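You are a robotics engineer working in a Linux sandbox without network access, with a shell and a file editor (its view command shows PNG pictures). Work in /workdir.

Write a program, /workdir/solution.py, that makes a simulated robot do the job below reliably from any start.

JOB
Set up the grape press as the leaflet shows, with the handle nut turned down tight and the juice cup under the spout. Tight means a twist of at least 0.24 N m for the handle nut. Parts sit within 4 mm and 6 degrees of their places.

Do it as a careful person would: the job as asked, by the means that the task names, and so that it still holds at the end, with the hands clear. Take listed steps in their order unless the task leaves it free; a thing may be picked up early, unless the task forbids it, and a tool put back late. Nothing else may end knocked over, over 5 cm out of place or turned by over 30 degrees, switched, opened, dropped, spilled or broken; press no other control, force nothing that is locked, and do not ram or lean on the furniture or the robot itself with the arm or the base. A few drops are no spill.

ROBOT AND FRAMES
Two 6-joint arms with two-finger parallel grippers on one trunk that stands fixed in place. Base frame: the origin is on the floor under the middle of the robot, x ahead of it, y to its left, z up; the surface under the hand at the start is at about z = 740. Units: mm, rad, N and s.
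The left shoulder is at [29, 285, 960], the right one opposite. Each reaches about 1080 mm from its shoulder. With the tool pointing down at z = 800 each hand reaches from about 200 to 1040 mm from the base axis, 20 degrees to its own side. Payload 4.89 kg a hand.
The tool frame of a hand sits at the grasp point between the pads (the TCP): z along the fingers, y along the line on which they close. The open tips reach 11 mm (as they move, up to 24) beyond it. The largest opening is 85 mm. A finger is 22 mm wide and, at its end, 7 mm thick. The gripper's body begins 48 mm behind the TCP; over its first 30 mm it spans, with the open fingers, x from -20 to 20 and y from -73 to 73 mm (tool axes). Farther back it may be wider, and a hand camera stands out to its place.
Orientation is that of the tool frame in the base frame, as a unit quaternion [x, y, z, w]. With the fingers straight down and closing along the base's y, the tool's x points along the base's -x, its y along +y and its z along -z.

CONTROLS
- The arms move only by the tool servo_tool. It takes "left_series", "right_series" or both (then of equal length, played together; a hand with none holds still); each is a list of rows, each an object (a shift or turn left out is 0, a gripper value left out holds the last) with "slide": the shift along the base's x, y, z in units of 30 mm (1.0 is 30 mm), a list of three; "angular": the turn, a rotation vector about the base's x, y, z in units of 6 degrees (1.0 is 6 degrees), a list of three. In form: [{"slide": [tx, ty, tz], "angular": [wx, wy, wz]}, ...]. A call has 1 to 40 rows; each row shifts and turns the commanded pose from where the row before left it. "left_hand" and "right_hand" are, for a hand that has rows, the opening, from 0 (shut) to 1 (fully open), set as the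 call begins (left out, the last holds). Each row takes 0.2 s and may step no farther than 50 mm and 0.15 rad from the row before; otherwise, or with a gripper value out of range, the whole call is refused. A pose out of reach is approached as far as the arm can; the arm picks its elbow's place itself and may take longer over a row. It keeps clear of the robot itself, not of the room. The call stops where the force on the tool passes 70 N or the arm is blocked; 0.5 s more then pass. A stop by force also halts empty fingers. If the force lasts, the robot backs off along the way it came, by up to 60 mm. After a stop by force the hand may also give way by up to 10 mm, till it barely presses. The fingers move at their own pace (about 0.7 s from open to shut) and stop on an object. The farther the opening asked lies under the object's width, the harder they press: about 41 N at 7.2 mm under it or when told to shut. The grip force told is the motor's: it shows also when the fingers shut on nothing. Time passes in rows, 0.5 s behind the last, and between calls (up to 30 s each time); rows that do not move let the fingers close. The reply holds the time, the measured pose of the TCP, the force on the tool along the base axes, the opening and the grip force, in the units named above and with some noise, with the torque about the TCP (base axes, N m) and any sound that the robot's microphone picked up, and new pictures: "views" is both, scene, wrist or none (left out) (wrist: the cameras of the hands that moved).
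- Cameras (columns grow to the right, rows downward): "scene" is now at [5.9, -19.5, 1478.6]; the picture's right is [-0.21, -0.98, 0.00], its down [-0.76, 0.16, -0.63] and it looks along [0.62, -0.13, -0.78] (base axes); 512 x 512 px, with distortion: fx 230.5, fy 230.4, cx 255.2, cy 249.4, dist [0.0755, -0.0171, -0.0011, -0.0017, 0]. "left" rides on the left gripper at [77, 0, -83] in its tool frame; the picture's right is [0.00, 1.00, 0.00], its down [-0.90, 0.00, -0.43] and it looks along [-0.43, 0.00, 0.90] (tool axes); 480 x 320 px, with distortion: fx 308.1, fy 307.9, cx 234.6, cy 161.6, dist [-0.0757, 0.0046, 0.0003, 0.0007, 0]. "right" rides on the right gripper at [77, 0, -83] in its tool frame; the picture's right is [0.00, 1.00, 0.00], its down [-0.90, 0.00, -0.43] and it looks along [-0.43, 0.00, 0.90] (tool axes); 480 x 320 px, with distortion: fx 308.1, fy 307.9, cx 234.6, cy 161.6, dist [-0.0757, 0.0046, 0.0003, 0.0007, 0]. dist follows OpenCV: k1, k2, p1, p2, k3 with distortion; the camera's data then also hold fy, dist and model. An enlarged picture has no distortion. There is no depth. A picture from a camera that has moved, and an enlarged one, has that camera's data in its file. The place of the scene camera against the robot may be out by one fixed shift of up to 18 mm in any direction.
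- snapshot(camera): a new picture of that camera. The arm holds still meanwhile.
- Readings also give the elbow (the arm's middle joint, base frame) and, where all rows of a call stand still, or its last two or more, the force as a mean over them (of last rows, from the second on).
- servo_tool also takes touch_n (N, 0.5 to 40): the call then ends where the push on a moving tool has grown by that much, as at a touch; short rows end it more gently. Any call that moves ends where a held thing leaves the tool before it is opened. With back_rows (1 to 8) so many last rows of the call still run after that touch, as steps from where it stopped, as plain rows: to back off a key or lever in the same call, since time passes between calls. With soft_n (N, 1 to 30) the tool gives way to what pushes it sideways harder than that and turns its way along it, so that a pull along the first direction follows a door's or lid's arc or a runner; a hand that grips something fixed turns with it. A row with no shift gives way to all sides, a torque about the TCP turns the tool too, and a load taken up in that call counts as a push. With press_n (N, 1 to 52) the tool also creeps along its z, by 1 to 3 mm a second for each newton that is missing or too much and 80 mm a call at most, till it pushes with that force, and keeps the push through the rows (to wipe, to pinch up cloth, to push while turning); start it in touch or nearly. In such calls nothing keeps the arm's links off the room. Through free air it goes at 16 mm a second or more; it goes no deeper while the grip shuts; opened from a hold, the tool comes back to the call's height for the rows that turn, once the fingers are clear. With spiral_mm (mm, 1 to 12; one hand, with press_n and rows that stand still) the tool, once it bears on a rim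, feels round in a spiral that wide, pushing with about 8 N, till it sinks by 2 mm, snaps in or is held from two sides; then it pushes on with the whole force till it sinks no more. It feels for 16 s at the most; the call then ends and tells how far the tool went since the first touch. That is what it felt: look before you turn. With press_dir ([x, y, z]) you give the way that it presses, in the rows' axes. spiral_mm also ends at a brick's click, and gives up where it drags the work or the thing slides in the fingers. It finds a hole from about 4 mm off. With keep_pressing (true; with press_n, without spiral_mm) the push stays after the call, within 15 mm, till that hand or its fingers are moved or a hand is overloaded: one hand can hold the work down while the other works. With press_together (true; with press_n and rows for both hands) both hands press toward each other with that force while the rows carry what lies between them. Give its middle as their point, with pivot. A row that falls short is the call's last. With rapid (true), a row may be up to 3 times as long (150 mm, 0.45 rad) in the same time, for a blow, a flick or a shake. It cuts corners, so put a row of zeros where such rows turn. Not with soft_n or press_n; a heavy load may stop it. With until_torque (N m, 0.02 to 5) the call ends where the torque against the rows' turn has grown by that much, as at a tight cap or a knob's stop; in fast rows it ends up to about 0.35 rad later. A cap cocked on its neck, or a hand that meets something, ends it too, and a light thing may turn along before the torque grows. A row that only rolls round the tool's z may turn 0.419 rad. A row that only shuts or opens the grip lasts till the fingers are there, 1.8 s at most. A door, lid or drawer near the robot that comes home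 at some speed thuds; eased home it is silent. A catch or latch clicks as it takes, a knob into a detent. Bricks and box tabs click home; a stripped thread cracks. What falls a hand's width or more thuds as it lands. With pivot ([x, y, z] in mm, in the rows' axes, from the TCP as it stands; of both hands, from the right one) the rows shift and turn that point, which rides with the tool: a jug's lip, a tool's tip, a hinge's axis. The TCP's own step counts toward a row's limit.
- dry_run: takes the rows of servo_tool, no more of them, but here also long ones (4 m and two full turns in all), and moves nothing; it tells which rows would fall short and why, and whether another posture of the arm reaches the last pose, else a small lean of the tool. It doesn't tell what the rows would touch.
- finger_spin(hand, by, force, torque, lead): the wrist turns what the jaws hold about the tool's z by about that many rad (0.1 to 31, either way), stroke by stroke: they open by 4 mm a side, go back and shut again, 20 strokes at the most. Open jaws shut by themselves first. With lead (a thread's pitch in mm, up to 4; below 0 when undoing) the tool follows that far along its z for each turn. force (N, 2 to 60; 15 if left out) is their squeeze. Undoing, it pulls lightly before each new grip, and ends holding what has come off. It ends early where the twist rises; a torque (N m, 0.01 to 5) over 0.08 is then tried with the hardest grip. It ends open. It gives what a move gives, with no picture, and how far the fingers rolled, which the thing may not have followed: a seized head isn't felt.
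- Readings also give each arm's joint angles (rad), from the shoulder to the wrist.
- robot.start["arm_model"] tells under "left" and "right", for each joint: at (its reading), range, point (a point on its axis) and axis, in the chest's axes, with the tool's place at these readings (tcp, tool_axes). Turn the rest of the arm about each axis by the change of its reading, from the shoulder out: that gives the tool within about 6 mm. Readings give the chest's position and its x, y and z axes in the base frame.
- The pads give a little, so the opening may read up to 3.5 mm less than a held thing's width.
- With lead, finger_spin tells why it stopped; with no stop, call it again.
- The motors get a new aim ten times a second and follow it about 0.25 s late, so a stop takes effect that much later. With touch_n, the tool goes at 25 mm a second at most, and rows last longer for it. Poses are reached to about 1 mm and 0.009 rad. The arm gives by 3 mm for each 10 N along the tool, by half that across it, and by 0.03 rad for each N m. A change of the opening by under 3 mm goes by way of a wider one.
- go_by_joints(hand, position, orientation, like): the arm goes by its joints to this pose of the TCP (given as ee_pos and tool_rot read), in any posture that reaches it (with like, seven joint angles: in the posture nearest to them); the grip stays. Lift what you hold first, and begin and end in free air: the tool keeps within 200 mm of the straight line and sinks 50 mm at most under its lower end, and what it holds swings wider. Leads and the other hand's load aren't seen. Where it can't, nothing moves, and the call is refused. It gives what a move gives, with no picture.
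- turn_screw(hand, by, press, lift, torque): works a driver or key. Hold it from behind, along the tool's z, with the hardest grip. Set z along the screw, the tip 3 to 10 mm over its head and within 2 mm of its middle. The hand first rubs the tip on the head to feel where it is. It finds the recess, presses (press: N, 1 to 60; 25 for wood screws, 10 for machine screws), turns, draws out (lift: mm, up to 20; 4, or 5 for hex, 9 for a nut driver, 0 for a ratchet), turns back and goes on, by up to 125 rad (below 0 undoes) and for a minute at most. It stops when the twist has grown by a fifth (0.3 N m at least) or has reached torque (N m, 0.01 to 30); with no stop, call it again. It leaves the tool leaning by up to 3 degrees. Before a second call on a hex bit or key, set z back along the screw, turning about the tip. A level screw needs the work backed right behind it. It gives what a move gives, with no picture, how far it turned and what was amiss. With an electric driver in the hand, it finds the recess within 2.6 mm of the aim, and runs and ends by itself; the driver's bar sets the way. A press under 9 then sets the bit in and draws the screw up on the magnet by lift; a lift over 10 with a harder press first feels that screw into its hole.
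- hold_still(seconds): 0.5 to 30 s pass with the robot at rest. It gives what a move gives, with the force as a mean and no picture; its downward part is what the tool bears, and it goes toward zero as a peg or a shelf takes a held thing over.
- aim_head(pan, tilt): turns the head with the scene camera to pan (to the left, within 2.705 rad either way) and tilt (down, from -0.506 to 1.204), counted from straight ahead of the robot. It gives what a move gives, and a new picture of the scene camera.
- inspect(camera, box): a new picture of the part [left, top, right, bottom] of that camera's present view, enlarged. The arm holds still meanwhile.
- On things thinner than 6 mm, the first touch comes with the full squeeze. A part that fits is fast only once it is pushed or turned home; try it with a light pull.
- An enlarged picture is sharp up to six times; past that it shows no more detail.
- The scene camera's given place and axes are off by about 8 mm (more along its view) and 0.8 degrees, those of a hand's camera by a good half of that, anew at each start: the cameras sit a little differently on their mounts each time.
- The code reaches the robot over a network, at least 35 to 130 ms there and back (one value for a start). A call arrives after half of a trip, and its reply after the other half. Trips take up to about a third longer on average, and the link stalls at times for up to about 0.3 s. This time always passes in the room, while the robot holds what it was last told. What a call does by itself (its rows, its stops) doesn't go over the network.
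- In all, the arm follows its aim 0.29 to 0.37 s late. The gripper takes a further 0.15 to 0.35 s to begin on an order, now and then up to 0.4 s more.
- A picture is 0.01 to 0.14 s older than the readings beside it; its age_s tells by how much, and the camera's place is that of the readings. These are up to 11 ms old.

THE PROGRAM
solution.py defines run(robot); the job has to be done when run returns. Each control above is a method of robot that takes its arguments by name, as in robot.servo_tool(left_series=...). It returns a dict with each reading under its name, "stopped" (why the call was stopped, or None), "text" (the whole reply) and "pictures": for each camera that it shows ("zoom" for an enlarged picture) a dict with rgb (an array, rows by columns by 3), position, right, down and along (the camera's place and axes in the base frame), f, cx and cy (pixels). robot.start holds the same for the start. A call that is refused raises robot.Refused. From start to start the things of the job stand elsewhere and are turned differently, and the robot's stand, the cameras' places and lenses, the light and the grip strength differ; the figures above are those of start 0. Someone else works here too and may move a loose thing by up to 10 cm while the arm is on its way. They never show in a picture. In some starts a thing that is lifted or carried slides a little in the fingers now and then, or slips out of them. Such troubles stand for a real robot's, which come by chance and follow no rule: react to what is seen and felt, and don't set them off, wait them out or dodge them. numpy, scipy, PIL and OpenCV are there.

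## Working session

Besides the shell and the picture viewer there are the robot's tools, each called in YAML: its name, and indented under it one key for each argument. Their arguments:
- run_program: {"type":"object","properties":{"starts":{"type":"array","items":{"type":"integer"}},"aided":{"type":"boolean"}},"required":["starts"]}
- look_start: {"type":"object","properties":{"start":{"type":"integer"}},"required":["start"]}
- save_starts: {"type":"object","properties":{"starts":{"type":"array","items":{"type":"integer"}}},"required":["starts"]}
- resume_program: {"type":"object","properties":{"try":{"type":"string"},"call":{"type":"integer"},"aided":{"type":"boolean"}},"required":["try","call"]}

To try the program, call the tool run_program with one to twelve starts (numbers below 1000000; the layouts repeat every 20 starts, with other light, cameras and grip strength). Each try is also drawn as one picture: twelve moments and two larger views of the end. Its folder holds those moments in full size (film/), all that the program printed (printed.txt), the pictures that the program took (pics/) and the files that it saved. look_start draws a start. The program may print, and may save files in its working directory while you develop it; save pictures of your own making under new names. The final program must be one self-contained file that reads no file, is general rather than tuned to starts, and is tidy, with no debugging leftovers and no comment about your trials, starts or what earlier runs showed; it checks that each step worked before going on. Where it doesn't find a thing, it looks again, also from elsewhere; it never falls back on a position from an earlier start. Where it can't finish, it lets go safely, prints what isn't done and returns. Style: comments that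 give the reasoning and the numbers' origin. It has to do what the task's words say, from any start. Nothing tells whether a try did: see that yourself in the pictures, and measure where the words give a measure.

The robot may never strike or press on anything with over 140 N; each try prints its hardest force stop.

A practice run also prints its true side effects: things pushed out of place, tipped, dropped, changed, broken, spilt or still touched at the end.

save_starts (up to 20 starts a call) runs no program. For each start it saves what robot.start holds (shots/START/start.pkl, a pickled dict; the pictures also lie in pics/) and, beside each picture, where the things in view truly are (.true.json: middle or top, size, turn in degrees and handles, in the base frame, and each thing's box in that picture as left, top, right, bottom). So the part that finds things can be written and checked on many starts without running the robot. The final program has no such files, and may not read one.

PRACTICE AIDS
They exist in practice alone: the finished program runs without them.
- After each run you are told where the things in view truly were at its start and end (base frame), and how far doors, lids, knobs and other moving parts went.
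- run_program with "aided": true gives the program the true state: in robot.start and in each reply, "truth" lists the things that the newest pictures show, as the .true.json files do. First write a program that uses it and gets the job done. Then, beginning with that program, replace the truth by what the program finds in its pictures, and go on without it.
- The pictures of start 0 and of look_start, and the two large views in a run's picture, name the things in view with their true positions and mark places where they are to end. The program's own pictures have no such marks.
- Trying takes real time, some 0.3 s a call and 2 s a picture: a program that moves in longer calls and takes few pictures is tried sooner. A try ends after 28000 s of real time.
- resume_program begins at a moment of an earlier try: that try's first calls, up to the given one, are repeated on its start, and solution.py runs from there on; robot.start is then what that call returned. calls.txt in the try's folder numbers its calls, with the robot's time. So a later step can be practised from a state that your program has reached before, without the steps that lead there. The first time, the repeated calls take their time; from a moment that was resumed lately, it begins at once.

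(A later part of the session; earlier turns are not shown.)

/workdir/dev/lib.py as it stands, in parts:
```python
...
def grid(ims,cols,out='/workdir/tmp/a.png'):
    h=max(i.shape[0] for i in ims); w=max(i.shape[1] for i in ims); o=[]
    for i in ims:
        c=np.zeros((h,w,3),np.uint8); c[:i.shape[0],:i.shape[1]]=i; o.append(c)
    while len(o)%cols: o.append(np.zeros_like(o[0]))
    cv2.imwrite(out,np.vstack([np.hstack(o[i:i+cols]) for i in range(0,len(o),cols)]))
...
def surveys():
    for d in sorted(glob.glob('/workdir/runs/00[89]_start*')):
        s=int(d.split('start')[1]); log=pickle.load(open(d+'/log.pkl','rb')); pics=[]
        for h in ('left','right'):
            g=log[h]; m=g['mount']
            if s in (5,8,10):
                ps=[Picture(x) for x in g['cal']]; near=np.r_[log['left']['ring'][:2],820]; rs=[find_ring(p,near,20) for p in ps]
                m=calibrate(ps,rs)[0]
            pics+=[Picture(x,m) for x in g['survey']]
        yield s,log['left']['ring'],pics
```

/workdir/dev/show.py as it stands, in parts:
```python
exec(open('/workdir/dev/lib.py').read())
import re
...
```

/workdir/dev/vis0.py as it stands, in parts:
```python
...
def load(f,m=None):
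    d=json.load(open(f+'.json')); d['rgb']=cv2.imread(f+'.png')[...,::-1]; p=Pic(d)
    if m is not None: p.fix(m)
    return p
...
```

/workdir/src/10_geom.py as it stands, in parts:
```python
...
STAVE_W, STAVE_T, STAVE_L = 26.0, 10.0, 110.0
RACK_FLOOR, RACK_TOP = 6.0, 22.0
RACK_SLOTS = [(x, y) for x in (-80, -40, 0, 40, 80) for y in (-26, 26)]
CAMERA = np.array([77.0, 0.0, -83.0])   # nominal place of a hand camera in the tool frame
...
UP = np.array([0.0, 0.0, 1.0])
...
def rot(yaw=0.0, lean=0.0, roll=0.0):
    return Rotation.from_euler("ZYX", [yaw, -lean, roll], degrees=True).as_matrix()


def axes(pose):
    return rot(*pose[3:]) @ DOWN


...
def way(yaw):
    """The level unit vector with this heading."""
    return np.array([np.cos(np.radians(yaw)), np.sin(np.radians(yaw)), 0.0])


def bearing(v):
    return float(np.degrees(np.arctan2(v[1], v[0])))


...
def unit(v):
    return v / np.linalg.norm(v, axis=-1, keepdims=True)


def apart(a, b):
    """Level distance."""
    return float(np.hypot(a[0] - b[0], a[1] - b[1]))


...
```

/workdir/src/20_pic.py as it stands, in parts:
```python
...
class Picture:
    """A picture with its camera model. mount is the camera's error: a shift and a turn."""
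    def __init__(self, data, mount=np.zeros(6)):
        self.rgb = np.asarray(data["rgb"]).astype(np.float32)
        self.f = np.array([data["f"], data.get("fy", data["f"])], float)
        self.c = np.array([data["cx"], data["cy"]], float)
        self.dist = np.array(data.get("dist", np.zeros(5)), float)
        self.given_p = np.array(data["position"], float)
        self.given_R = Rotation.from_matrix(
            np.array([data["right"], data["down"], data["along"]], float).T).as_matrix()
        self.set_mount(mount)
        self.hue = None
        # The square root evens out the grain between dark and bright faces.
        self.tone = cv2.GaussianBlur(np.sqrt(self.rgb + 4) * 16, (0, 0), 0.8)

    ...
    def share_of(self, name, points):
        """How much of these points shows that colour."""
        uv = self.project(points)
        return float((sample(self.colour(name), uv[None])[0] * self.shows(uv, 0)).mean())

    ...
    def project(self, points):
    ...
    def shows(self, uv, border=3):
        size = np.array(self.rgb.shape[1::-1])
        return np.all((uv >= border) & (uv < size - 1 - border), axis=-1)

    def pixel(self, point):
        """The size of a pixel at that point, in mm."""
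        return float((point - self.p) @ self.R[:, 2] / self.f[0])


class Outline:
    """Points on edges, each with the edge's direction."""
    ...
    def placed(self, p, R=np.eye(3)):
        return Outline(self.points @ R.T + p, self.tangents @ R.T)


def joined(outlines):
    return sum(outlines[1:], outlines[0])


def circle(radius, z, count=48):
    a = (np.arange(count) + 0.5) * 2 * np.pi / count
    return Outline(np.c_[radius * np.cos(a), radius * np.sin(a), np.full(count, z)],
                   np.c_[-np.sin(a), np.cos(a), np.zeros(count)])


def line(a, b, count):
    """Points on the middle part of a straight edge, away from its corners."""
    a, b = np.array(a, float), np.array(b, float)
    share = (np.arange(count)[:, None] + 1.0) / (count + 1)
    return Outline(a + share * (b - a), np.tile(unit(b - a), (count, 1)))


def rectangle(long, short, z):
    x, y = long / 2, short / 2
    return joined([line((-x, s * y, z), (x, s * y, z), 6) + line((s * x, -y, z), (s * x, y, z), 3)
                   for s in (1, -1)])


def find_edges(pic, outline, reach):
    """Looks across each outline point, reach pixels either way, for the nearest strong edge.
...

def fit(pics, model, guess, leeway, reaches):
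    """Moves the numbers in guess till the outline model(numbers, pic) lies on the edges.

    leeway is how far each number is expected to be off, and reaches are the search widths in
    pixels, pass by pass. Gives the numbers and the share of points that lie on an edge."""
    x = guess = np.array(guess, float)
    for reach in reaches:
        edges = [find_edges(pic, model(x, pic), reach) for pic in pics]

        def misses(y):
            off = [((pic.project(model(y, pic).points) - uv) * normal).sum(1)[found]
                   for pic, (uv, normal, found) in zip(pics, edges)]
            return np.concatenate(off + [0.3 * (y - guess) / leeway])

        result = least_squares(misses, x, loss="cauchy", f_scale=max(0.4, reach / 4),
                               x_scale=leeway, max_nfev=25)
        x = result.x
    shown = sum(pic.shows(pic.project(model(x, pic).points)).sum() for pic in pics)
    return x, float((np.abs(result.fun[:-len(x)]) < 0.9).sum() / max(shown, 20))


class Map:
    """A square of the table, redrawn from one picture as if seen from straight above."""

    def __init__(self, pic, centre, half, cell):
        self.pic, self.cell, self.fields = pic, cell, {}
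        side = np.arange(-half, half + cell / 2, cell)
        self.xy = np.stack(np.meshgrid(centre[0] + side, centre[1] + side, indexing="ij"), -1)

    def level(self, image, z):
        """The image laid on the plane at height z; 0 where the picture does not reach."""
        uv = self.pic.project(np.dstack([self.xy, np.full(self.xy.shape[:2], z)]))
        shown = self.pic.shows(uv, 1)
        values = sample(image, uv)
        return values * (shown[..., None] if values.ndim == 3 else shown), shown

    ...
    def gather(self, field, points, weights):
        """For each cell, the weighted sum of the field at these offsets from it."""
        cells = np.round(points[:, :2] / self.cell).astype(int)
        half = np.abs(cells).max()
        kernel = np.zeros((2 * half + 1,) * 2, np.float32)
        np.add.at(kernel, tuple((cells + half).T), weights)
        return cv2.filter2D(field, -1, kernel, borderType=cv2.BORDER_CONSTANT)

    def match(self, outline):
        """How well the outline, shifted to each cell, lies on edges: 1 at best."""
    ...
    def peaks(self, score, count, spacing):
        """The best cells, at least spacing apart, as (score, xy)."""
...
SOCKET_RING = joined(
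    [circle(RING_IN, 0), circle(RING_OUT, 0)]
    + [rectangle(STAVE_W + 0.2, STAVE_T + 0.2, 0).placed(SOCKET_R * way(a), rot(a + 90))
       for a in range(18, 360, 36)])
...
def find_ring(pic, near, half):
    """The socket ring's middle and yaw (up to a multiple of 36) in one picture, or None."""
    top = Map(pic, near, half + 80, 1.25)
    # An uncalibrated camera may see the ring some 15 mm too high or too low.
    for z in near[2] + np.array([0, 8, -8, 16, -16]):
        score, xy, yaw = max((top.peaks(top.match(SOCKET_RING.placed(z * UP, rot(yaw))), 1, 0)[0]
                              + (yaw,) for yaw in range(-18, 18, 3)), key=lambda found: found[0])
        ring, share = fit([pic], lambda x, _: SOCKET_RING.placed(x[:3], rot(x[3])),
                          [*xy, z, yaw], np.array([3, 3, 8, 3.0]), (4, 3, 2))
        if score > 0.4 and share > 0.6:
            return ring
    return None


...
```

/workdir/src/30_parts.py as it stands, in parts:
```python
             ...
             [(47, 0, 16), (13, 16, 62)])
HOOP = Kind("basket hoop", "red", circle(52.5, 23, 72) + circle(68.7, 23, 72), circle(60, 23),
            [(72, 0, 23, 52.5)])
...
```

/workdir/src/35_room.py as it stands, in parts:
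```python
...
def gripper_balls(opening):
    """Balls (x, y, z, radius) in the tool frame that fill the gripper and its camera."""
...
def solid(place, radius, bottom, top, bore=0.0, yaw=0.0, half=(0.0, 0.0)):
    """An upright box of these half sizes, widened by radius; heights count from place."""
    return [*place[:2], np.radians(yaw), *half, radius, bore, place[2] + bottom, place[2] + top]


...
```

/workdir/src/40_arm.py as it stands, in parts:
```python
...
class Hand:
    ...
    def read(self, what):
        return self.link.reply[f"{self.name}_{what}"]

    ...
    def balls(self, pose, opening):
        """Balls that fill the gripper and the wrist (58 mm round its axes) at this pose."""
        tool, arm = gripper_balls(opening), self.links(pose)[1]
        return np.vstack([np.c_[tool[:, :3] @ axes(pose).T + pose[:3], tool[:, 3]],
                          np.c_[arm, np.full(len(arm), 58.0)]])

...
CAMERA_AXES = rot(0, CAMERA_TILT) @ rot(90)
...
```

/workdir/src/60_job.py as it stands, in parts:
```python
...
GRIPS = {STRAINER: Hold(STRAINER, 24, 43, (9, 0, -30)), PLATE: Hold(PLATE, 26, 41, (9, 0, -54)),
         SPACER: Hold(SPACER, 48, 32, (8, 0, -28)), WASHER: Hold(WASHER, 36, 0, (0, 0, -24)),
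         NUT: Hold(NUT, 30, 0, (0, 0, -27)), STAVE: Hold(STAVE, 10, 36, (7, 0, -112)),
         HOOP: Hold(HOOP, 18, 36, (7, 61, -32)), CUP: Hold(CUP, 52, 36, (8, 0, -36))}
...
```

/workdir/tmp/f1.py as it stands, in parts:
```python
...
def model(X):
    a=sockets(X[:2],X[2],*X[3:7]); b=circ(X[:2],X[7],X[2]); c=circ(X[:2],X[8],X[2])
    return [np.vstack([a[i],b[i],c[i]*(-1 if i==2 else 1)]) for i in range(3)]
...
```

```bash
cd /workdir && cat > tmp/st.py <<'E'
exec(open('/workdir/dev/lib.py').read())
import re
for d in sorted(glob.glob(f'runs/{sys.argv[1]}_*')):
    L=pickle.load(open(d+'/log.pkl','rb')); print('==',d)
    for t,k in L:
        t=re.sub(r'stopped in row (\d+) \(\w+ hand\): the force.*tool got',r'TOUCH\1',t)
        if any(w in t for w in ('MOVED','TROUBLE','] lies','SOUND')): print('  ',t.replace('the commanded pose is now the measured one','').replace('arm was stopped on its way: stopped in','')[:170])
        if '] held ' in t and k['err'] is not None and np.linalg.norm(k['err']-[0,0,5.5*(k['kind']=='basket hoop')])>2.6: print('  ',t[:50],k['err'].round(1))
E
python tmp/st.py 016
```

```text
== runs/016_start10
   [261 p54 t526] held lifted basket hoop 18.80 [-0.3 [ 1.4 -0.7  0.1]
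   [263 p55 t531] held over basket hoop 18.80 [ 0.3 - [ 1.6 -1.2  0.5]
   [268 p56 t538] held low basket hoop 18.80 [-0.5  0 [ 1.7 -0.8  0.2]
   [270 p57 t541] held down basket hoop 18.80 [ 1.3 - [ 0.7 -1.5  0.2]
== runs/016_start11
   [200 p42 t407] held lifted oak stave 10.00 [ 0.2 - [ 2.4 -0.7 -0.7]
   [274 p54 t536] held lifted basket hoop 0.00 [-0.3  [ 54.5  36.7 -31.2]
   [276 p55 t541] held over basket hoop 0.00 [-0.3 -0 [  20.1 -209.7 -255.1]
   [281 p56 t546] held low basket hoop 0.00 [-0.8 -0. [  19.2 -209.4 -176.3]
   [283 p57 t549] held down basket hoop 0.00 [-0.1  0 [  17.5 -209.  -160.3]
== runs/016_start12
   [266 p54 t498] held lifted basket hoop 0.00 [ 0.2  [-89.1  -2.3 -30.8]
   [268 p55 t503] held over basket hoop 0.00 [-0.4 -0 [ -96.7 -196.7 -255.6]
   [270 p56 t505] held low basket hoop 0.00 [ 0.   0. [ -95.3 -197.1 -177.1]
   [272 p57 t508] held down basket hoop 0.00 [-0.3 -0 [ -94.7 -197.4 -158. ]
== runs/016_start2
   [42 p18 t104] held lifted strainer disc 23.30 [-0. [ 3.8  0.4 -0.2]
   [44 p19 t109] held over strainer disc 23.30 [-0.4  [ 4.   0.3 -0.9]
   [163 p40 t339] held over oak stave 10.00 [ 0.3 -0. [ 2.5 -0.3 -4.8]
   [247 p54 t483] SOUND ['heard: thud']
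   [247 p54 t483] TROUBLE the right  row 14 (right hand): the held thing left the tool;  [  35.1 -187.8  287.5    6.9   35.8    0.2] 0.00
   [251 p55 t489] lies [[[ 886. -300.  751.]
  [ 144.  144.   23.]]] [ 865.2 -277.5  740. ]
   [307 p63 t588] SOUND ['heard: thud']
   [307 p63 t588] TROUBLE the right  row 10 (right hand): the held thing left the tool;  [-202.4 -262.8  273.4  -10.4    0.6    0.1] 0.20
   [311 p64 t594] lies [[[ 627. -352.  744.]
  [  36.   36.    8.]]] [ 627.5 -352.6  740. ]
== runs/016_start3
   [168 p43 t357] held over oak stave 10.20 [ 0.   0. [ 1.  -0.6 -2.6]
   [236 p54 t471] held lifted basket hoop 18.30 [-0.1 [ 0.3 -0.9  1.3]
   [238 p55 t476] held over basket hoop 18.30 [ 0.    [ 0.8 -1.1  1.1]
   [243 p56 t482] held low basket hoop 18.30 [ 0.  -0 [ 0.5 -1.4  1.3]
   [245 p57 t485] held down basket hoop 18.30 [ 0.5   [ 0.4 -1.3  1.6]
   [258 p60 t504] held lifted oak spacer 0.00 [-0.5   [ 59.2 -43.9 -31. ]
   [260 p61 t509] held over oak spacer 0.00 [-0.1  0. [-148.7   61.4 -256. ]
== runs/016_start4
== runs/016_start5
   [116 p30 t251] held lifted oak stave 9.80 [-0.1  0 [ 2.4  0.7 -1.3]
   [129 p33 t278] held lifted oak stave 10.10 [ 0.4   [ 2.8 -0.1 -0.6]
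   [150 p37 t317] held over oak stave 9.90 [-1.2  1.1 [ 2.8  0.1 -0.9]
   [180 p43 t372] held over oak stave 10.00 [-0.1 -0. [ 2.2  0.1 -1.5]
   [210 p49 t424] held over oak stave 9.90 [-0.3  0.  [ 2.3  0.6 -1.2]
   [271 p60 t527] SOUND ['heard: thud']
   [271 p60 t527] TROUBLE the right  row 12 (right hand): the held thing left the tool;  [-214.5   24.5  283.9   29.3   32.1   -0.1] 0.00
   [275 p61 t534] lies [[[612. -12. 755.]
  [ 48.  48.  30.]]] [614.4 -15.9 740. ]
   [302 p66 t578] held lifted thrust washer 0.10 [-0. [ -1.8   1.5 -30.3]
   [303 p66 t578] TROUBLE the right  row 1 (right hand): the held thing left the tool;  [-202.7  -43.    53.8    9.9    0.     0.1] 0.10
   [307 p67 t585] lies [[[625. -82. 744.]
  [ 36.  36.   8.]]] [626.9 -83.2 740. ]
== runs/016_start6
   [105 p31 t260] held over oak stave 9.90 [ 0.3  0.6 [ 2.6 -0.7 -0.6]
   [243 p54 t510] held lifted basket hoop 18.30 [ 0.6 [ 1.3 -0.9  1. ]
   [245 p55 t515] held over basket hoop 18.30 [ 0.2   [ 1.1 -1.3  0.1]
   [248 p56 t519] held low basket hoop 18.30 [-0.1  0 [ 1.3 -1.4  1.1]
   [250 p57 t522] held down basket hoop 18.30 [ 0.  - [ 0.7 -1.2  1.3]
== runs/016_start7
   [230 p54 t474] held lifted basket hoop 18.80 [ 0.3 [1.4 1.1 2.1]
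   [232 p55 t479] held over basket hoop 18.80 [ 0.3   [0.8 0.7 2.8]
   [237 p57 t486] held down basket hoop 18.80 [-0.2 - [1.2 1.4 2.8]
== runs/016_start9
   [74 p22 t170] MOVED [40.8  8.8 -0.4]
   [98 p26 t208] MOVED [40.3  8.9 -0.4]
   [115 p30 t238] MOVED [40.7  9.5 -0.4]
   [136 p34 t272] MOVED [40.3  9.1 -0.4]
   [153 p38 t298] MOVED [40.7  9.6 -0.4]
   [170 p42 t328] MOVED [40.2  9.7 -0.4]
   [186 p46 t356] MOVED [40.6  8.9 -0.4]
   [207 p50 t390] MOVED [40.2  9.9 -0.4]
   [228 p54 t420] MOVED [40.5  9.7 -0.4]
   [247 p58 t448] MOVED [40.1  9.1 -0.4]
```

```bash
cd /workdir && cat > src/30_parts.py <<'E'
# ---------------------------------------------------------------- the parts

class Kind:
    """What a part looks like. Its own frame lies in the middle of its underside.

    It is made of tiers, which are cones (bottom, top, radius there, radius there, bore), and of
    boxes (half length, half width, top). edges show from anywhere above, the face points have
    its colour, and period is its symmetry in yaw (0: round)."""

    def __init__(self, name, colour, face, tiers=(), boxes=(), edges=None, period=0):
        self.name, self.colour, self.face = name, colour, face.points
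        self.tiers, self.boxes, self.period = tiers, boxes, period
        tops = [rim(radius, top) for _, top, _, radius, _ in tiers]
        self.edges = joined(tops + [rim(tier[4], tier[1]) for tier in tiers[-1:]] + [edges] * bool(edges))
        self.radius = float(np.hypot(*self.edges.points[:, :2].T).max())
        self.height = max([tier[1] for tier in tiers] + [box[2] for box in boxes])

    def hull(self):
        """Points on its outside, under 20 mm apart."""
        rims = [circle(r, z, int(r / 2) + 4).points for bottom, top, low, high, bore in self.tiers
                for r in np.arange(max(low, high), bore, -19) for z in (bottom, top)]
        faces = [[(x, y, z)] for length, width, top in self.boxes for y in (-width, width)
                 for x in np.linspace(-length, length, int(length / 10) + 2)
                 for z in np.linspace(0, top, int(top / 20) + 2)]
        return np.vstack(rims + faces)

    def contains(self, points):
        """Which points lie in it by over 0.3 mm."""
        x, y, z = np.moveaxis(points, -1, 0)
        r, inside = np.hypot(x, y), np.zeros(x.shape, bool)
        for bottom, top, low, high, bore in self.tiers:
            inside |= ((z > bottom + 0.3) & (z < top - 0.3) & (r > bore + 0.3)
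                       & (r < np.interp(z, (bottom, top), (low, high)) - 0.3))
        return inside

    def outline(self, eye):
        """The edges that show from this point of its own frame, with its sides' contours."""
        parts = [self.edges]
        for bottom, top, low, high, _ in self.tiers:
            parts.append(rim(low, bottom))
            aside = np.degrees(np.arccos(min(1.0, high / np.hypot(*eye[:2]))))
            for u in (way(bearing(eye) + aside), way(bearing(eye) - aside)):
                if top - bottom > 10 and aside:
                    parts.append(line(low * u + bottom * UP, high * u + top * UP, int(top - bottom) // 3))
        outline = joined(parts)
        rays = unit(eye - outline.points)[:, None] * np.arange(1.0, 150.0)[:, None]
        return outline[~self.contains(outline.points[:, None] + rays).any(1)]


class Bar(Kind):
    """A part that is one box with rounded edges."""

    def outline(self, eye):
        half = np.array(self.boxes[0]) / (1, 1, 2)
        eye = eye - half[2] * UP
        parts = []
        for i, j, k in ((0, 1, 2), (1, 2, 0), (2, 0, 1)):
            for signs in ((1, 1), (1, -1), (-1, 1), (-1, -1)):
                # An edge makes a contour where just one of its two faces shows; the rounding
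                # draws the contour in toward the hidden face.
                shown = [sign * eye[axis] > half[axis] for axis, sign in zip((j, k), signs)]
                if shown[0] != shown[1]:
                    middle = np.zeros(3)
                    middle[[j, k]] = signs * half[[j, k]]
                    towards = unit((eye - middle)[[j, k]])
                    out = np.array([-towards[1], towards[0]])
                    middle[[j, k]] += ROUNDING * (out * np.sign(out @ signs) - signs)
                    along = np.eye(3)[i] * (half[i] - ROUNDING)
                    parts.append(line(middle - along, middle + along, int(6 + half[i] / 4)))
        return joined(parts).placed(half[2] * UP)


def rim(radius, z):
    return circle(radius, z, int(12 + radius))


ROUNDING = 1.5
STAVE = Bar("oak stave", "oak", line((-13, 0, STAVE_L), (13, 0, STAVE_L), 3),
            boxes=[(STAVE_W / 2, STAVE_T / 2, STAVE_L)],
            edges=rectangle(STAVE_W - 0.6, STAVE_T - 0.6, STAVE_L), period=180)


def rack_kind(slots):
    """The rack with staves in these slots; its base is 206 by 92."""
    base = [line((-103, 46 * s, RACK_TOP), (103, 46 * s, RACK_TOP), 16)
            + line((103 * s, -46, RACK_TOP), (103 * s, 46, RACK_TOP), 8) for s in (1, -1)]
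    tops = [STAVE.edges.placed([x, y, RACK_FLOOR]) for x, y in slots]
    face = Outline(*[np.vstack([STAVE.face + (x, y, RACK_FLOOR) for x, y in slots])] * 2)
    return Kind("stave rack", "oak", face, boxes=[(103, 46, RACK_TOP)], edges=joined(base + tops), period=180)


NUT_ARM = 54.3      # from the hub's middle to a ball's
STRAINER = Kind("strainer disc", "steel", circle(32, 3), [(0, 3, 47, 47, 6.6), (3, 24, 12, 12, 6.6)])
PLATE = Kind("pressing plate", "oak", circle(38, 16), [(0, 16, 47, 47, 6.6), (16, 62, 13, 13, 6.6)])
HOOP = Kind("basket hoop", "red", circle(60, 23), [(0, 23, 72, 68.7, 52.5)])
SPACER = Kind("oak spacer", "oak", circle(16, 30), [(0, 30, 24, 24, 7.8)])
WASHER = Kind("thrust washer", "brass", circle(13, 8), [(0, 8, 18, 18, 7.2)])
CUP = Kind("juice cup", "cream", circle(24.6, 42, 12) + circle(15, 42, 36), [(0, 42, 24, 26, 23.3)])
NUT = Kind("handle nut", "red", line((-60, 0, 16), (-8, 0, 16), 8) + line((8, 0, 16), (60, 0, 16), 8),
           [(0, 22, 15, 15, 6.2)], [(NUT_ARM + 8, 8, 19)],
           joined([line((18 * s, y, 11), (46 * s, y, 11), 6) for s in (1, -1) for y in (-5, 5)]
                  + [circle(8, 11, 12)[circle(8, 11, 12).points[:, 0] * s > -5].placed([NUT_ARM * s, 0, 0])
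                     for s in (1, -1)]), 180)
RACK = rack_kind(RACK_SLOTS)


class Sighting:
    """A part seen at place (the middle of its underside), turned by yaw."""

    def __init__(self, kind, place, yaw, quality=1.0):
        self.kind, self.place, self.yaw, self.quality = kind, place, yaw, quality

    def solids(self):
        return ([solid(self.place, max(low, high), bottom, top, bore)
                 for bottom, top, low, high, bore in self.kind.tiers]
                + [solid(self.place, 0, 0, top, 0, self.yaw, half) for *half, top in self.kind.boxes])


def unhidden(pic, points, balls):
    """Which points the camera sees past these balls, which are grown to close their gaps."""
    rays, centres = points - pic.p, balls[:, :3] - pic.p
    depth = unit(rays) @ centres.T
    aside = np.sqrt(np.maximum((centres ** 2).sum(1) - depth ** 2, 0))
    before = (depth > 30) & (depth < np.linalg.norm(rays, axis=1)[:, None] + 8)
    return ~(before & (aside < balls[:, 3] + 4)).any(1)


def locate(pic, kind, place, R, leeway, reach=3.0, pivot=None):
    """Fits a part's pose to its edges. Gives its place, its axes and the share of edges seen.

    leeway is how far it may be shifted along its own axes and turned about them, through pivot;
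    reach is how far off its edges may lie, in mm."""
    pivot = place if pivot is None else pivot
    outline = kind.outline(R.T @ (pic.p - place))
    if pic.balls is not None:
        outline = outline[unhidden(pic, outline.points @ R.T + place, pic.balls)]
    leeway = np.array(leeway, float)
    free = leeway > 0

    def pose(numbers):
        x = np.zeros(6)
        x[free] = numbers
        turn = Rotation.from_rotvec(R @ x[3:], degrees=True).as_matrix()
        return pivot + turn @ (place - pivot) + R @ x[:3], turn @ R

    reaches = np.maximum(2.0, np.array([reach, reach / 2, reach / 4, 0.5]) / pic.pixel(place + R[:, 2] * kind.height / 2))
    x, share = fit([pic], lambda x, _: outline.placed(*pose(x)), np.zeros(free.sum()), leeway[free], reaches)
    return *pose(x), share


def refine(pic, kind, place, yaw, reach=3.0):
    """Fits a standing part's place. The quality is the share of its edges and colour seen."""
    place, R, share = locate(pic, kind, place, rot(yaw), (2, 2, 0, 0, 0, 2 * bool(kind.period)), reach)
    colour = pic.share_of(kind.colour, kind.face @ R.T + place)
    return Sighting(kind, place, bearing(R[:, 0]), share * min(1.0, colour / 0.7))


def find(top, kind, level, count=3):
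    """The best sightings of this kind on a map, standing at that height."""
    face, _ = top.level(top.pic.colour(kind.colour), level + kind.face[0, 2])
    # Between two yaws the outermost edge moves by two cells.
    turns = int(np.ceil(kind.period / np.degrees(2 * top.cell / kind.radius))) or 1
    best, best_yaw = np.zeros(face.shape), np.zeros(face.shape)
    for yaw in np.arange(turns) * kind.period / turns:
        R = rot(yaw)
        score = (np.maximum(top.match(kind.edges.placed(level * UP, R)), 0)
                 * top.gather(face, kind.face @ R.T, 1 / len(kind.face)))
        best_yaw[score > best] = yaw
        best = np.maximum(best, score)
    found = []
    for score, xy in top.peaks(best, count, min(kind.radius, 30)):
        if score > 0.2:
            yaw = best_yaw[np.all(top.xy == xy, axis=-1)][0]
            found.append(refine(top.pic, kind, np.r_[xy, level], yaw, 2.0))
            found[-1].quality = np.sqrt(found[-1].quality * score)
    return sorted(found, key=lambda sighting: -sighting.quality)


E
python - <<'E'
s=open('/workdir/src/20_pic.py').read()
s=s.replace("        self.hue = None\n","        self.hue = None\n        self.balls = None       # the gripper's, for a hand camera\n")
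s=s.replace('''    return x, float((np.abs(result.fun[:-len(x)]) < 0.9).sum() / max(shown, 20))''','''    return x, float((np.abs(result.fun[:-len(x)]) < max(0.9, reach / 2)).sum() / max(shown, 20))''')
open('/workdir/src/20_pic.py','w').write(s)
E
cat > dev/data.py <<'E'
exec(open('/workdir/dev/lib.py').read())
KINDS={k.name:k for k in GRIPS}
def toolpose(p):
    R=p.R@CAMERA_AXES.T; return p.p-R@CAMERA,R
def samples(runs=('013','016')):
    for d in sorted(sum([glob.glob(f'/workdir/runs/{r}_*') for r in runs],[])):
        for t,k in pickle.load(open(d+'/log.pkl','rb')):
            if 'kind' not in k or 'pic' not in k: continue
            p=Picture(k['pic']); kind=KINDS[k['kind']]
            if '] close' in t:
                w=min(85,GRIPS[kind].width+(14 if kind is STAVE else 26)); tp,R=toolpose(p); b=gripper_balls(w); b[:,3]+=4
                p.balls=np.c_[b[:,:3]@R.T+tp,b[:,3]]; yield d[-7:],'close',kind,p,k
            elif k['width']>5:
                b=gripper_balls(k['width']); p.balls=np.c_[b[:,:3]@axes(k['pose']).T+k['pose'][:3],b[:,3]]; yield d[-7:],t.split()[4],kind,p,k
E
cat > tmp/v1.py <<'E'
exec(open('/workdir/dev/data.py').read())
import collections
D=collections.defaultdict(list); ims={}
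for d,tag,kind,p,k in samples():
    if tag=='close':
        if k['err'] is not None and np.linalg.norm(k['err'])>8: continue
        hd=bearing(-p.R[:,1]*-1) if False else bearing(np.cross(p.R[:,0],UP)); Rh=rot(hd)
        s=refine(p,kind,k['place'],k['yaw'],4); s=refine(p,kind,s.place,s.yaw,2)
        e=Rh.T@(s.place-k['place']-(k['err'] if k['err'] is not None else 0))
        D[kind.name,tag].append([*e[:2],s.quality]); place,R=s.place,rot(s.yaw)
    elif tag in('over','lifted'):
        place,R,q=locate(p,kind,k['place'],k['R'],(3,1,4,4 if kind is HOOP else 1,3,1*bool(kind.period)),8,k['pose'][:3])
        c=lambda p_,R_: p_+R_[:,2]*kind.height/2
        e=k['R'].T@(c(place,R)-c(k['place'],k['R']))-(k['err'] if k['err'] is not None else 0)
        D[kind.name,'held'].append([*e,*Rotation.from_matrix(k['R'].T@R).as_rotvec(degrees=True)[:2],q]); tag='held'
    else: continue
    if (kind.name,tag) not in ims:
        o=kind.outline(R.T@(p.p-place)).placed(place,R); o=o[unhidden(p,o.points,p.balls)]
        im=np.ascontiguousarray(p.rgb[...,::-1]).astype(np.uint8)
        for u,v in p.project(o.points): cv2.circle(im,(int(round(u)),int(round(v))),1,(0,255,0),-1)
        ims[kind.name,tag]=cv2.resize(im[::-1,::-1],None,fx=.8,fy=.8,interpolation=cv2.INTER_AREA)
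for k in sorted(D): a=np.array(D[k]); print(k,len(a),'mean',a.mean(0),'sd',a.std(0),'minq',a[:,-1].min().round(2))
grid([ims[k] for k in sorted(ims)],4)
E
python tmp/v1.py
```

```text
('basket hoop', 'close') 9 mean [-0.38 -0.37  0.41] sd [0.38 0.65 0.04] minq 0.35
('basket hoop', 'held') 17 mean [ 1.87  0.48 -1.26  2.66 -0.06  0.75] sd [1.41 0.61 2.44 2.39 0.76 0.13] minq 0.31
('handle nut', 'close') 9 mean [ 0.1  -0.01  0.76] sd [0.03 0.04 0.03] minq 0.73
('handle nut', 'held') 22 mean [ 0.62 -0.12 -1.15  0.22  0.95  0.76] sd [0.86 0.54 0.57 0.9  2.32 0.08] minq 0.49
('juice cup', 'close') 9 mean [3.04 0.19 0.63] sd [2.45 1.36 0.07] minq 0.51
('juice cup', 'held') 22 mean [ 6.47  0.1  -1.08  0.13  3.76  0.6 ] sd [4.09 0.72 2.11 1.01 3.77 0.11] minq 0.2
('oak spacer', 'close') 18 mean [-0.19 -0.28  0.81] sd [0.68 0.55 0.06] minq 0.66
('oak spacer', 'held') 41 mean [-0.85 -0.3   1.3  -0.47  0.63  0.75] sd [3.23 1.37 1.68 2.64 2.91 0.19] minq 0.38
('oak stave', 'close') 90 mean [-0.09 -0.1   0.97] sd [1.14 0.6  0.1 ] minq 0.4
('oak stave', 'held') 220 mean [-0.14 -0.5  -1.03  0.27  0.16  0.87] sd [7.12 4.14 8.86 2.5  5.82 0.16] minq 0.33
('pressing plate', 'close') 9 mean [-0.35 -0.03  0.52] sd [0.51 0.48 0.09] minq 0.36
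('pressing plate', 'held') 22 mean [ 0.78 -0.13 -0.18 -0.08  0.09  0.78] sd [0.48 0.52 0.39 0.26 0.21 0.06] minq 0.68
('strainer disc', 'close') 9 mean [-0.44  0.08  0.67] sd [0.99 0.52 0.11] minq 0.49
('strainer disc', 'held') 22 mean [ 0.41 -0.03 -0.04 -0.04  0.46  0.76] sd [1.26 0.71 0.4  0.27 0.49 0.08] minq 0.51
('thrust washer', 'close') 9 mean [ 0.48 -0.32  0.69] sd [0.64 0.59 0.03] minq 0.65
('thrust washer', 'held') 19 mean [ 7.9  -0.45 -8.58  0.3  -9.65  0.71] sd [ 9.01  1.02 10.42  1.35 13.75  0.12] minq 0.47
```

View /workdir/tmp/a.png

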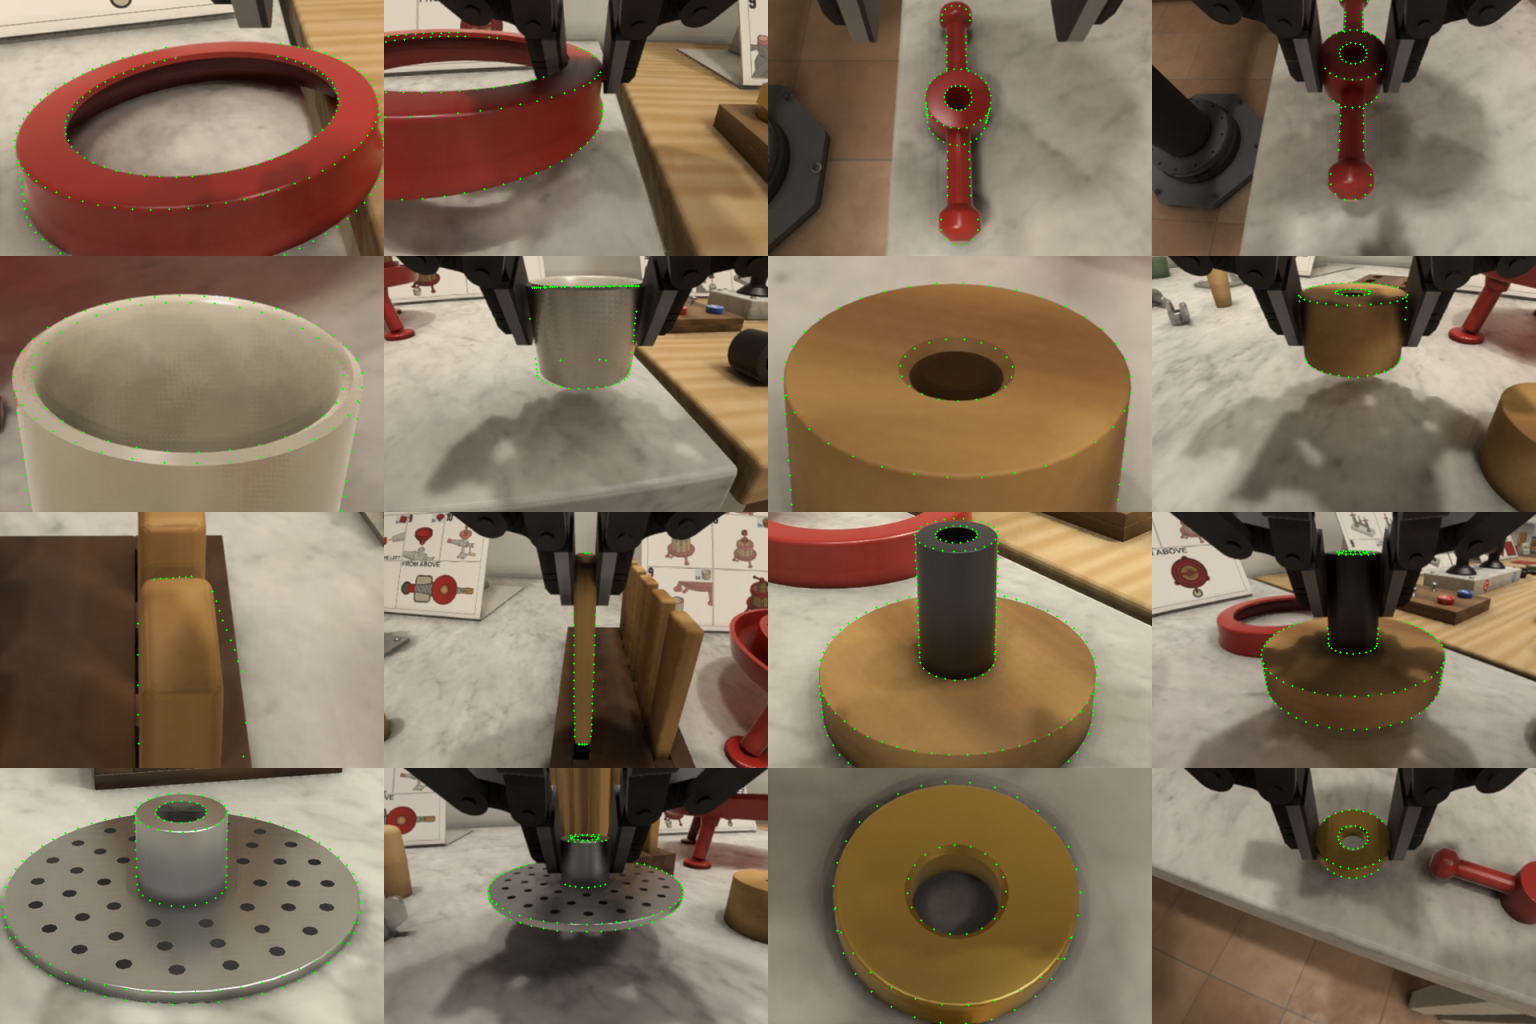

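```bash
cd /workdir && python - <<'E'
s=open('/workdir/src/20_pic.py').read()
i=s.index('def fit(pics'); j=s.index('class Map:')
new='''def fit(pic, model, guess, leeway, reaches):
    """Moves the numbers in guess till the outline model(numbers) lies on the picture's edges.

    leeway is how far each number is expected to be off, and reaches are the search widths in
    pixels, pass by pass. Gives the numbers and the share of points that lie on an edge."""
    x = np.zeros(len(guess))        # in units of the leeway
    for reach in reaches:
        uv, normal, found = find_edges(pic, model(guess + x * leeway), reach)
        drawn = np.array([pic.project(model(guess + (x + step) * leeway).points)
                          for step in np.vstack([np.zeros(len(x)), 0.05 * np.eye(len(x))])])
        misses = ((drawn - uv) * normal).sum(-1)[:, found]
        slopes, step = (misses[1:] - misses[0]) / 0.05, np.zeros(len(x))
        for spread in np.maximum(0.5, reach / np.array([1, 2, 3, 4, 4, 4])):
            # Far misses count little, and as neighbours err alike, four count as one reading.
            weights = slopes / (4 * (spread ** 2 + (misses[0] + step @ slopes) ** 2))
            step = -np.linalg.solve(weights @ slopes.T + np.eye(len(x)), weights @ misses[0] + x)
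        x = x + step
    hits = np.abs(misses[0] + step @ slopes) < max(0.9, reach / 2)
    return guess + x * leeway, float(hits.sum() / max(pic.shows(drawn[0]).sum(), 20))


'''
s=s[:i]+new+s[j:]
s=s.replace('''        ring, share = fit([pic], lambda x, _: SOCKET_RING.placed(x[:3], rot(x[3])),
                          [*xy, z, yaw], np.array([3, 3, 8, 3.0]), (4, 3, 2))''','''        ring, share = fit(pic, lambda x: SOCKET_RING.placed(x[:3], rot(x[3])),
                          np.r_[xy, z, yaw], np.array([8, 8, 15, 3.0]), (4, 3, 2, 2))''')
open('/workdir/src/20_pic.py','w').write(s)
s=open('/workdir/src/30_parts.py').read()
s=s.replace("fit([pic], lambda x, _: outline.placed(*pose(x)),","fit(pic, lambda x: outline.placed(*pose(x)),")
open('/workdir/src/30_parts.py','w').write(s)
E
cat > tmp/v2.py <<'E'
exec(open('/workdir/dev/data.py').read())
ims=[]
for d,tag,kind,p,k in samples(('016',)):
    if kind.name!=sys.argv[1] or k['err'] is None or tag not in('close','over'): continue
    if tag=='close': place,R=k['place']+k['err'],np.eye(3)
    else: place,R=k['place']+k['R']@k['err'],k['R']
    place[2]=740 if tag=='close' else place[2]
    o=kind.outline(R.T@(p.p-place)).placed(place,R)
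    im=np.ascontiguousarray(p.rgb[...,::-1]).astype(np.uint8); uv=p.project(o.points)
    if tag=='over':
        c=uv.mean(0).astype(int); im=cv2.resize(im[c[1]-80:c[1]+80,c[0]-120:c[0]+120],None,fx=2,fy=2,interpolation=cv2.INTER_CUBIC); uv=(uv-(c-[120,80])+.5)*2-.5
    for u,v in uv: cv2.circle(im,(int(round(u)),int(round(v))),1,(0,255,0),-1)
    ims.append(im[::-1,::-1])
grid(ims[:6],3)
E
python tmp/v2.py "juice cup"
```

```text
Traceback (most recent call last):
  File "/workdir/tmp/v2.py", line 14, in <module>
    grid(ims[:6],3)
    ~~~~^^^^^^^^^^^
  File "<string>", line 13, in grid
ValueError: max() iterable argument is empty
```

View /workdir/tmp/a.png

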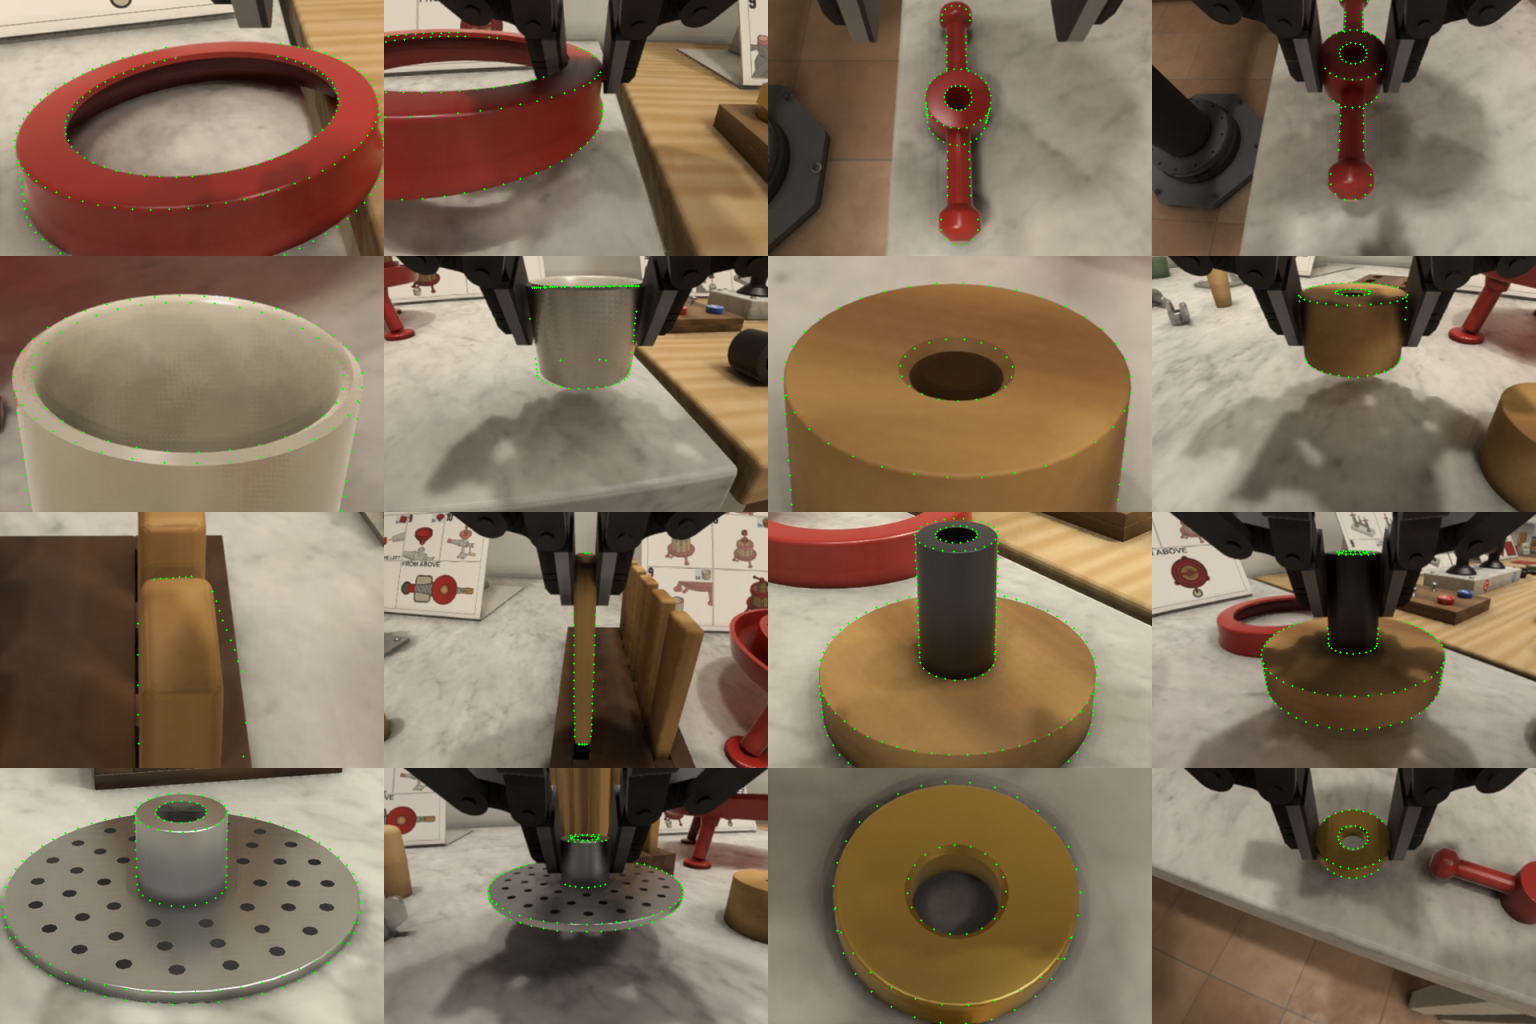

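```bash
cd /workdir && cat > tmp/v2.py <<'E'
exec(open('/workdir/dev/data.py').read())
ims=[]; TR={'_start5':3.5,'_start6':2.5,'_start7':7.5,'start10':0.5,'start12':3.5}
for d,tag,kind,p,k in samples(('016',)):
    if kind is not CUP or d not in TR or tag not in('close','over'): continue
    hd=bearing(np.cross(p.R[:,0],UP))
    if tag=='close':
        s=refine(p,kind,k['place'],0,4); s=refine(p,kind,s.place,0,2); print(d,TR[d],rot(hd).T@(s.place-k['place']),s.quality)
    place,R=k['place']+TR[d]*way(hd),k.get('R',np.eye(3))
    o=kind.outline(R.T@(p.p-place)).placed(place,R)
    im=np.ascontiguousarray(p.rgb[...,::-1]).astype(np.uint8); uv=p.project(o.points)
    if tag=='over':
        c=uv.mean(0).astype(int); im=cv2.resize(im[c[1]-100:c[1]+60,c[0]-120:c[0]+120],None,fx=2,fy=2,interpolation=cv2.INTER_CUBIC); uv=(uv-(c-[120,100])+.5)*2-.5
    for u,v in uv: cv2.circle(im,(int(round(u)),int(round(v))),1,(0,255,0),-1)
    ims.append(im[::-1,::-1])
grid(ims[:6],3)
E
python tmp/v2.py
```

```text
start10 0.5 [ 0.09 -0.08  0.  ] 0.6477272727272727
start12 3.5 [ 4.62 -0.8   0.  ] 0.5913978494623656
_start5 3.5 [ 3.56 -1.03  0.  ] 0.6881720430107527
_start6 2.5 [1.39 2.6  0.  ] 0.6933333333333334
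_start7 7.5 [8.49 2.41 0.  ] 0.6989247311827957
```

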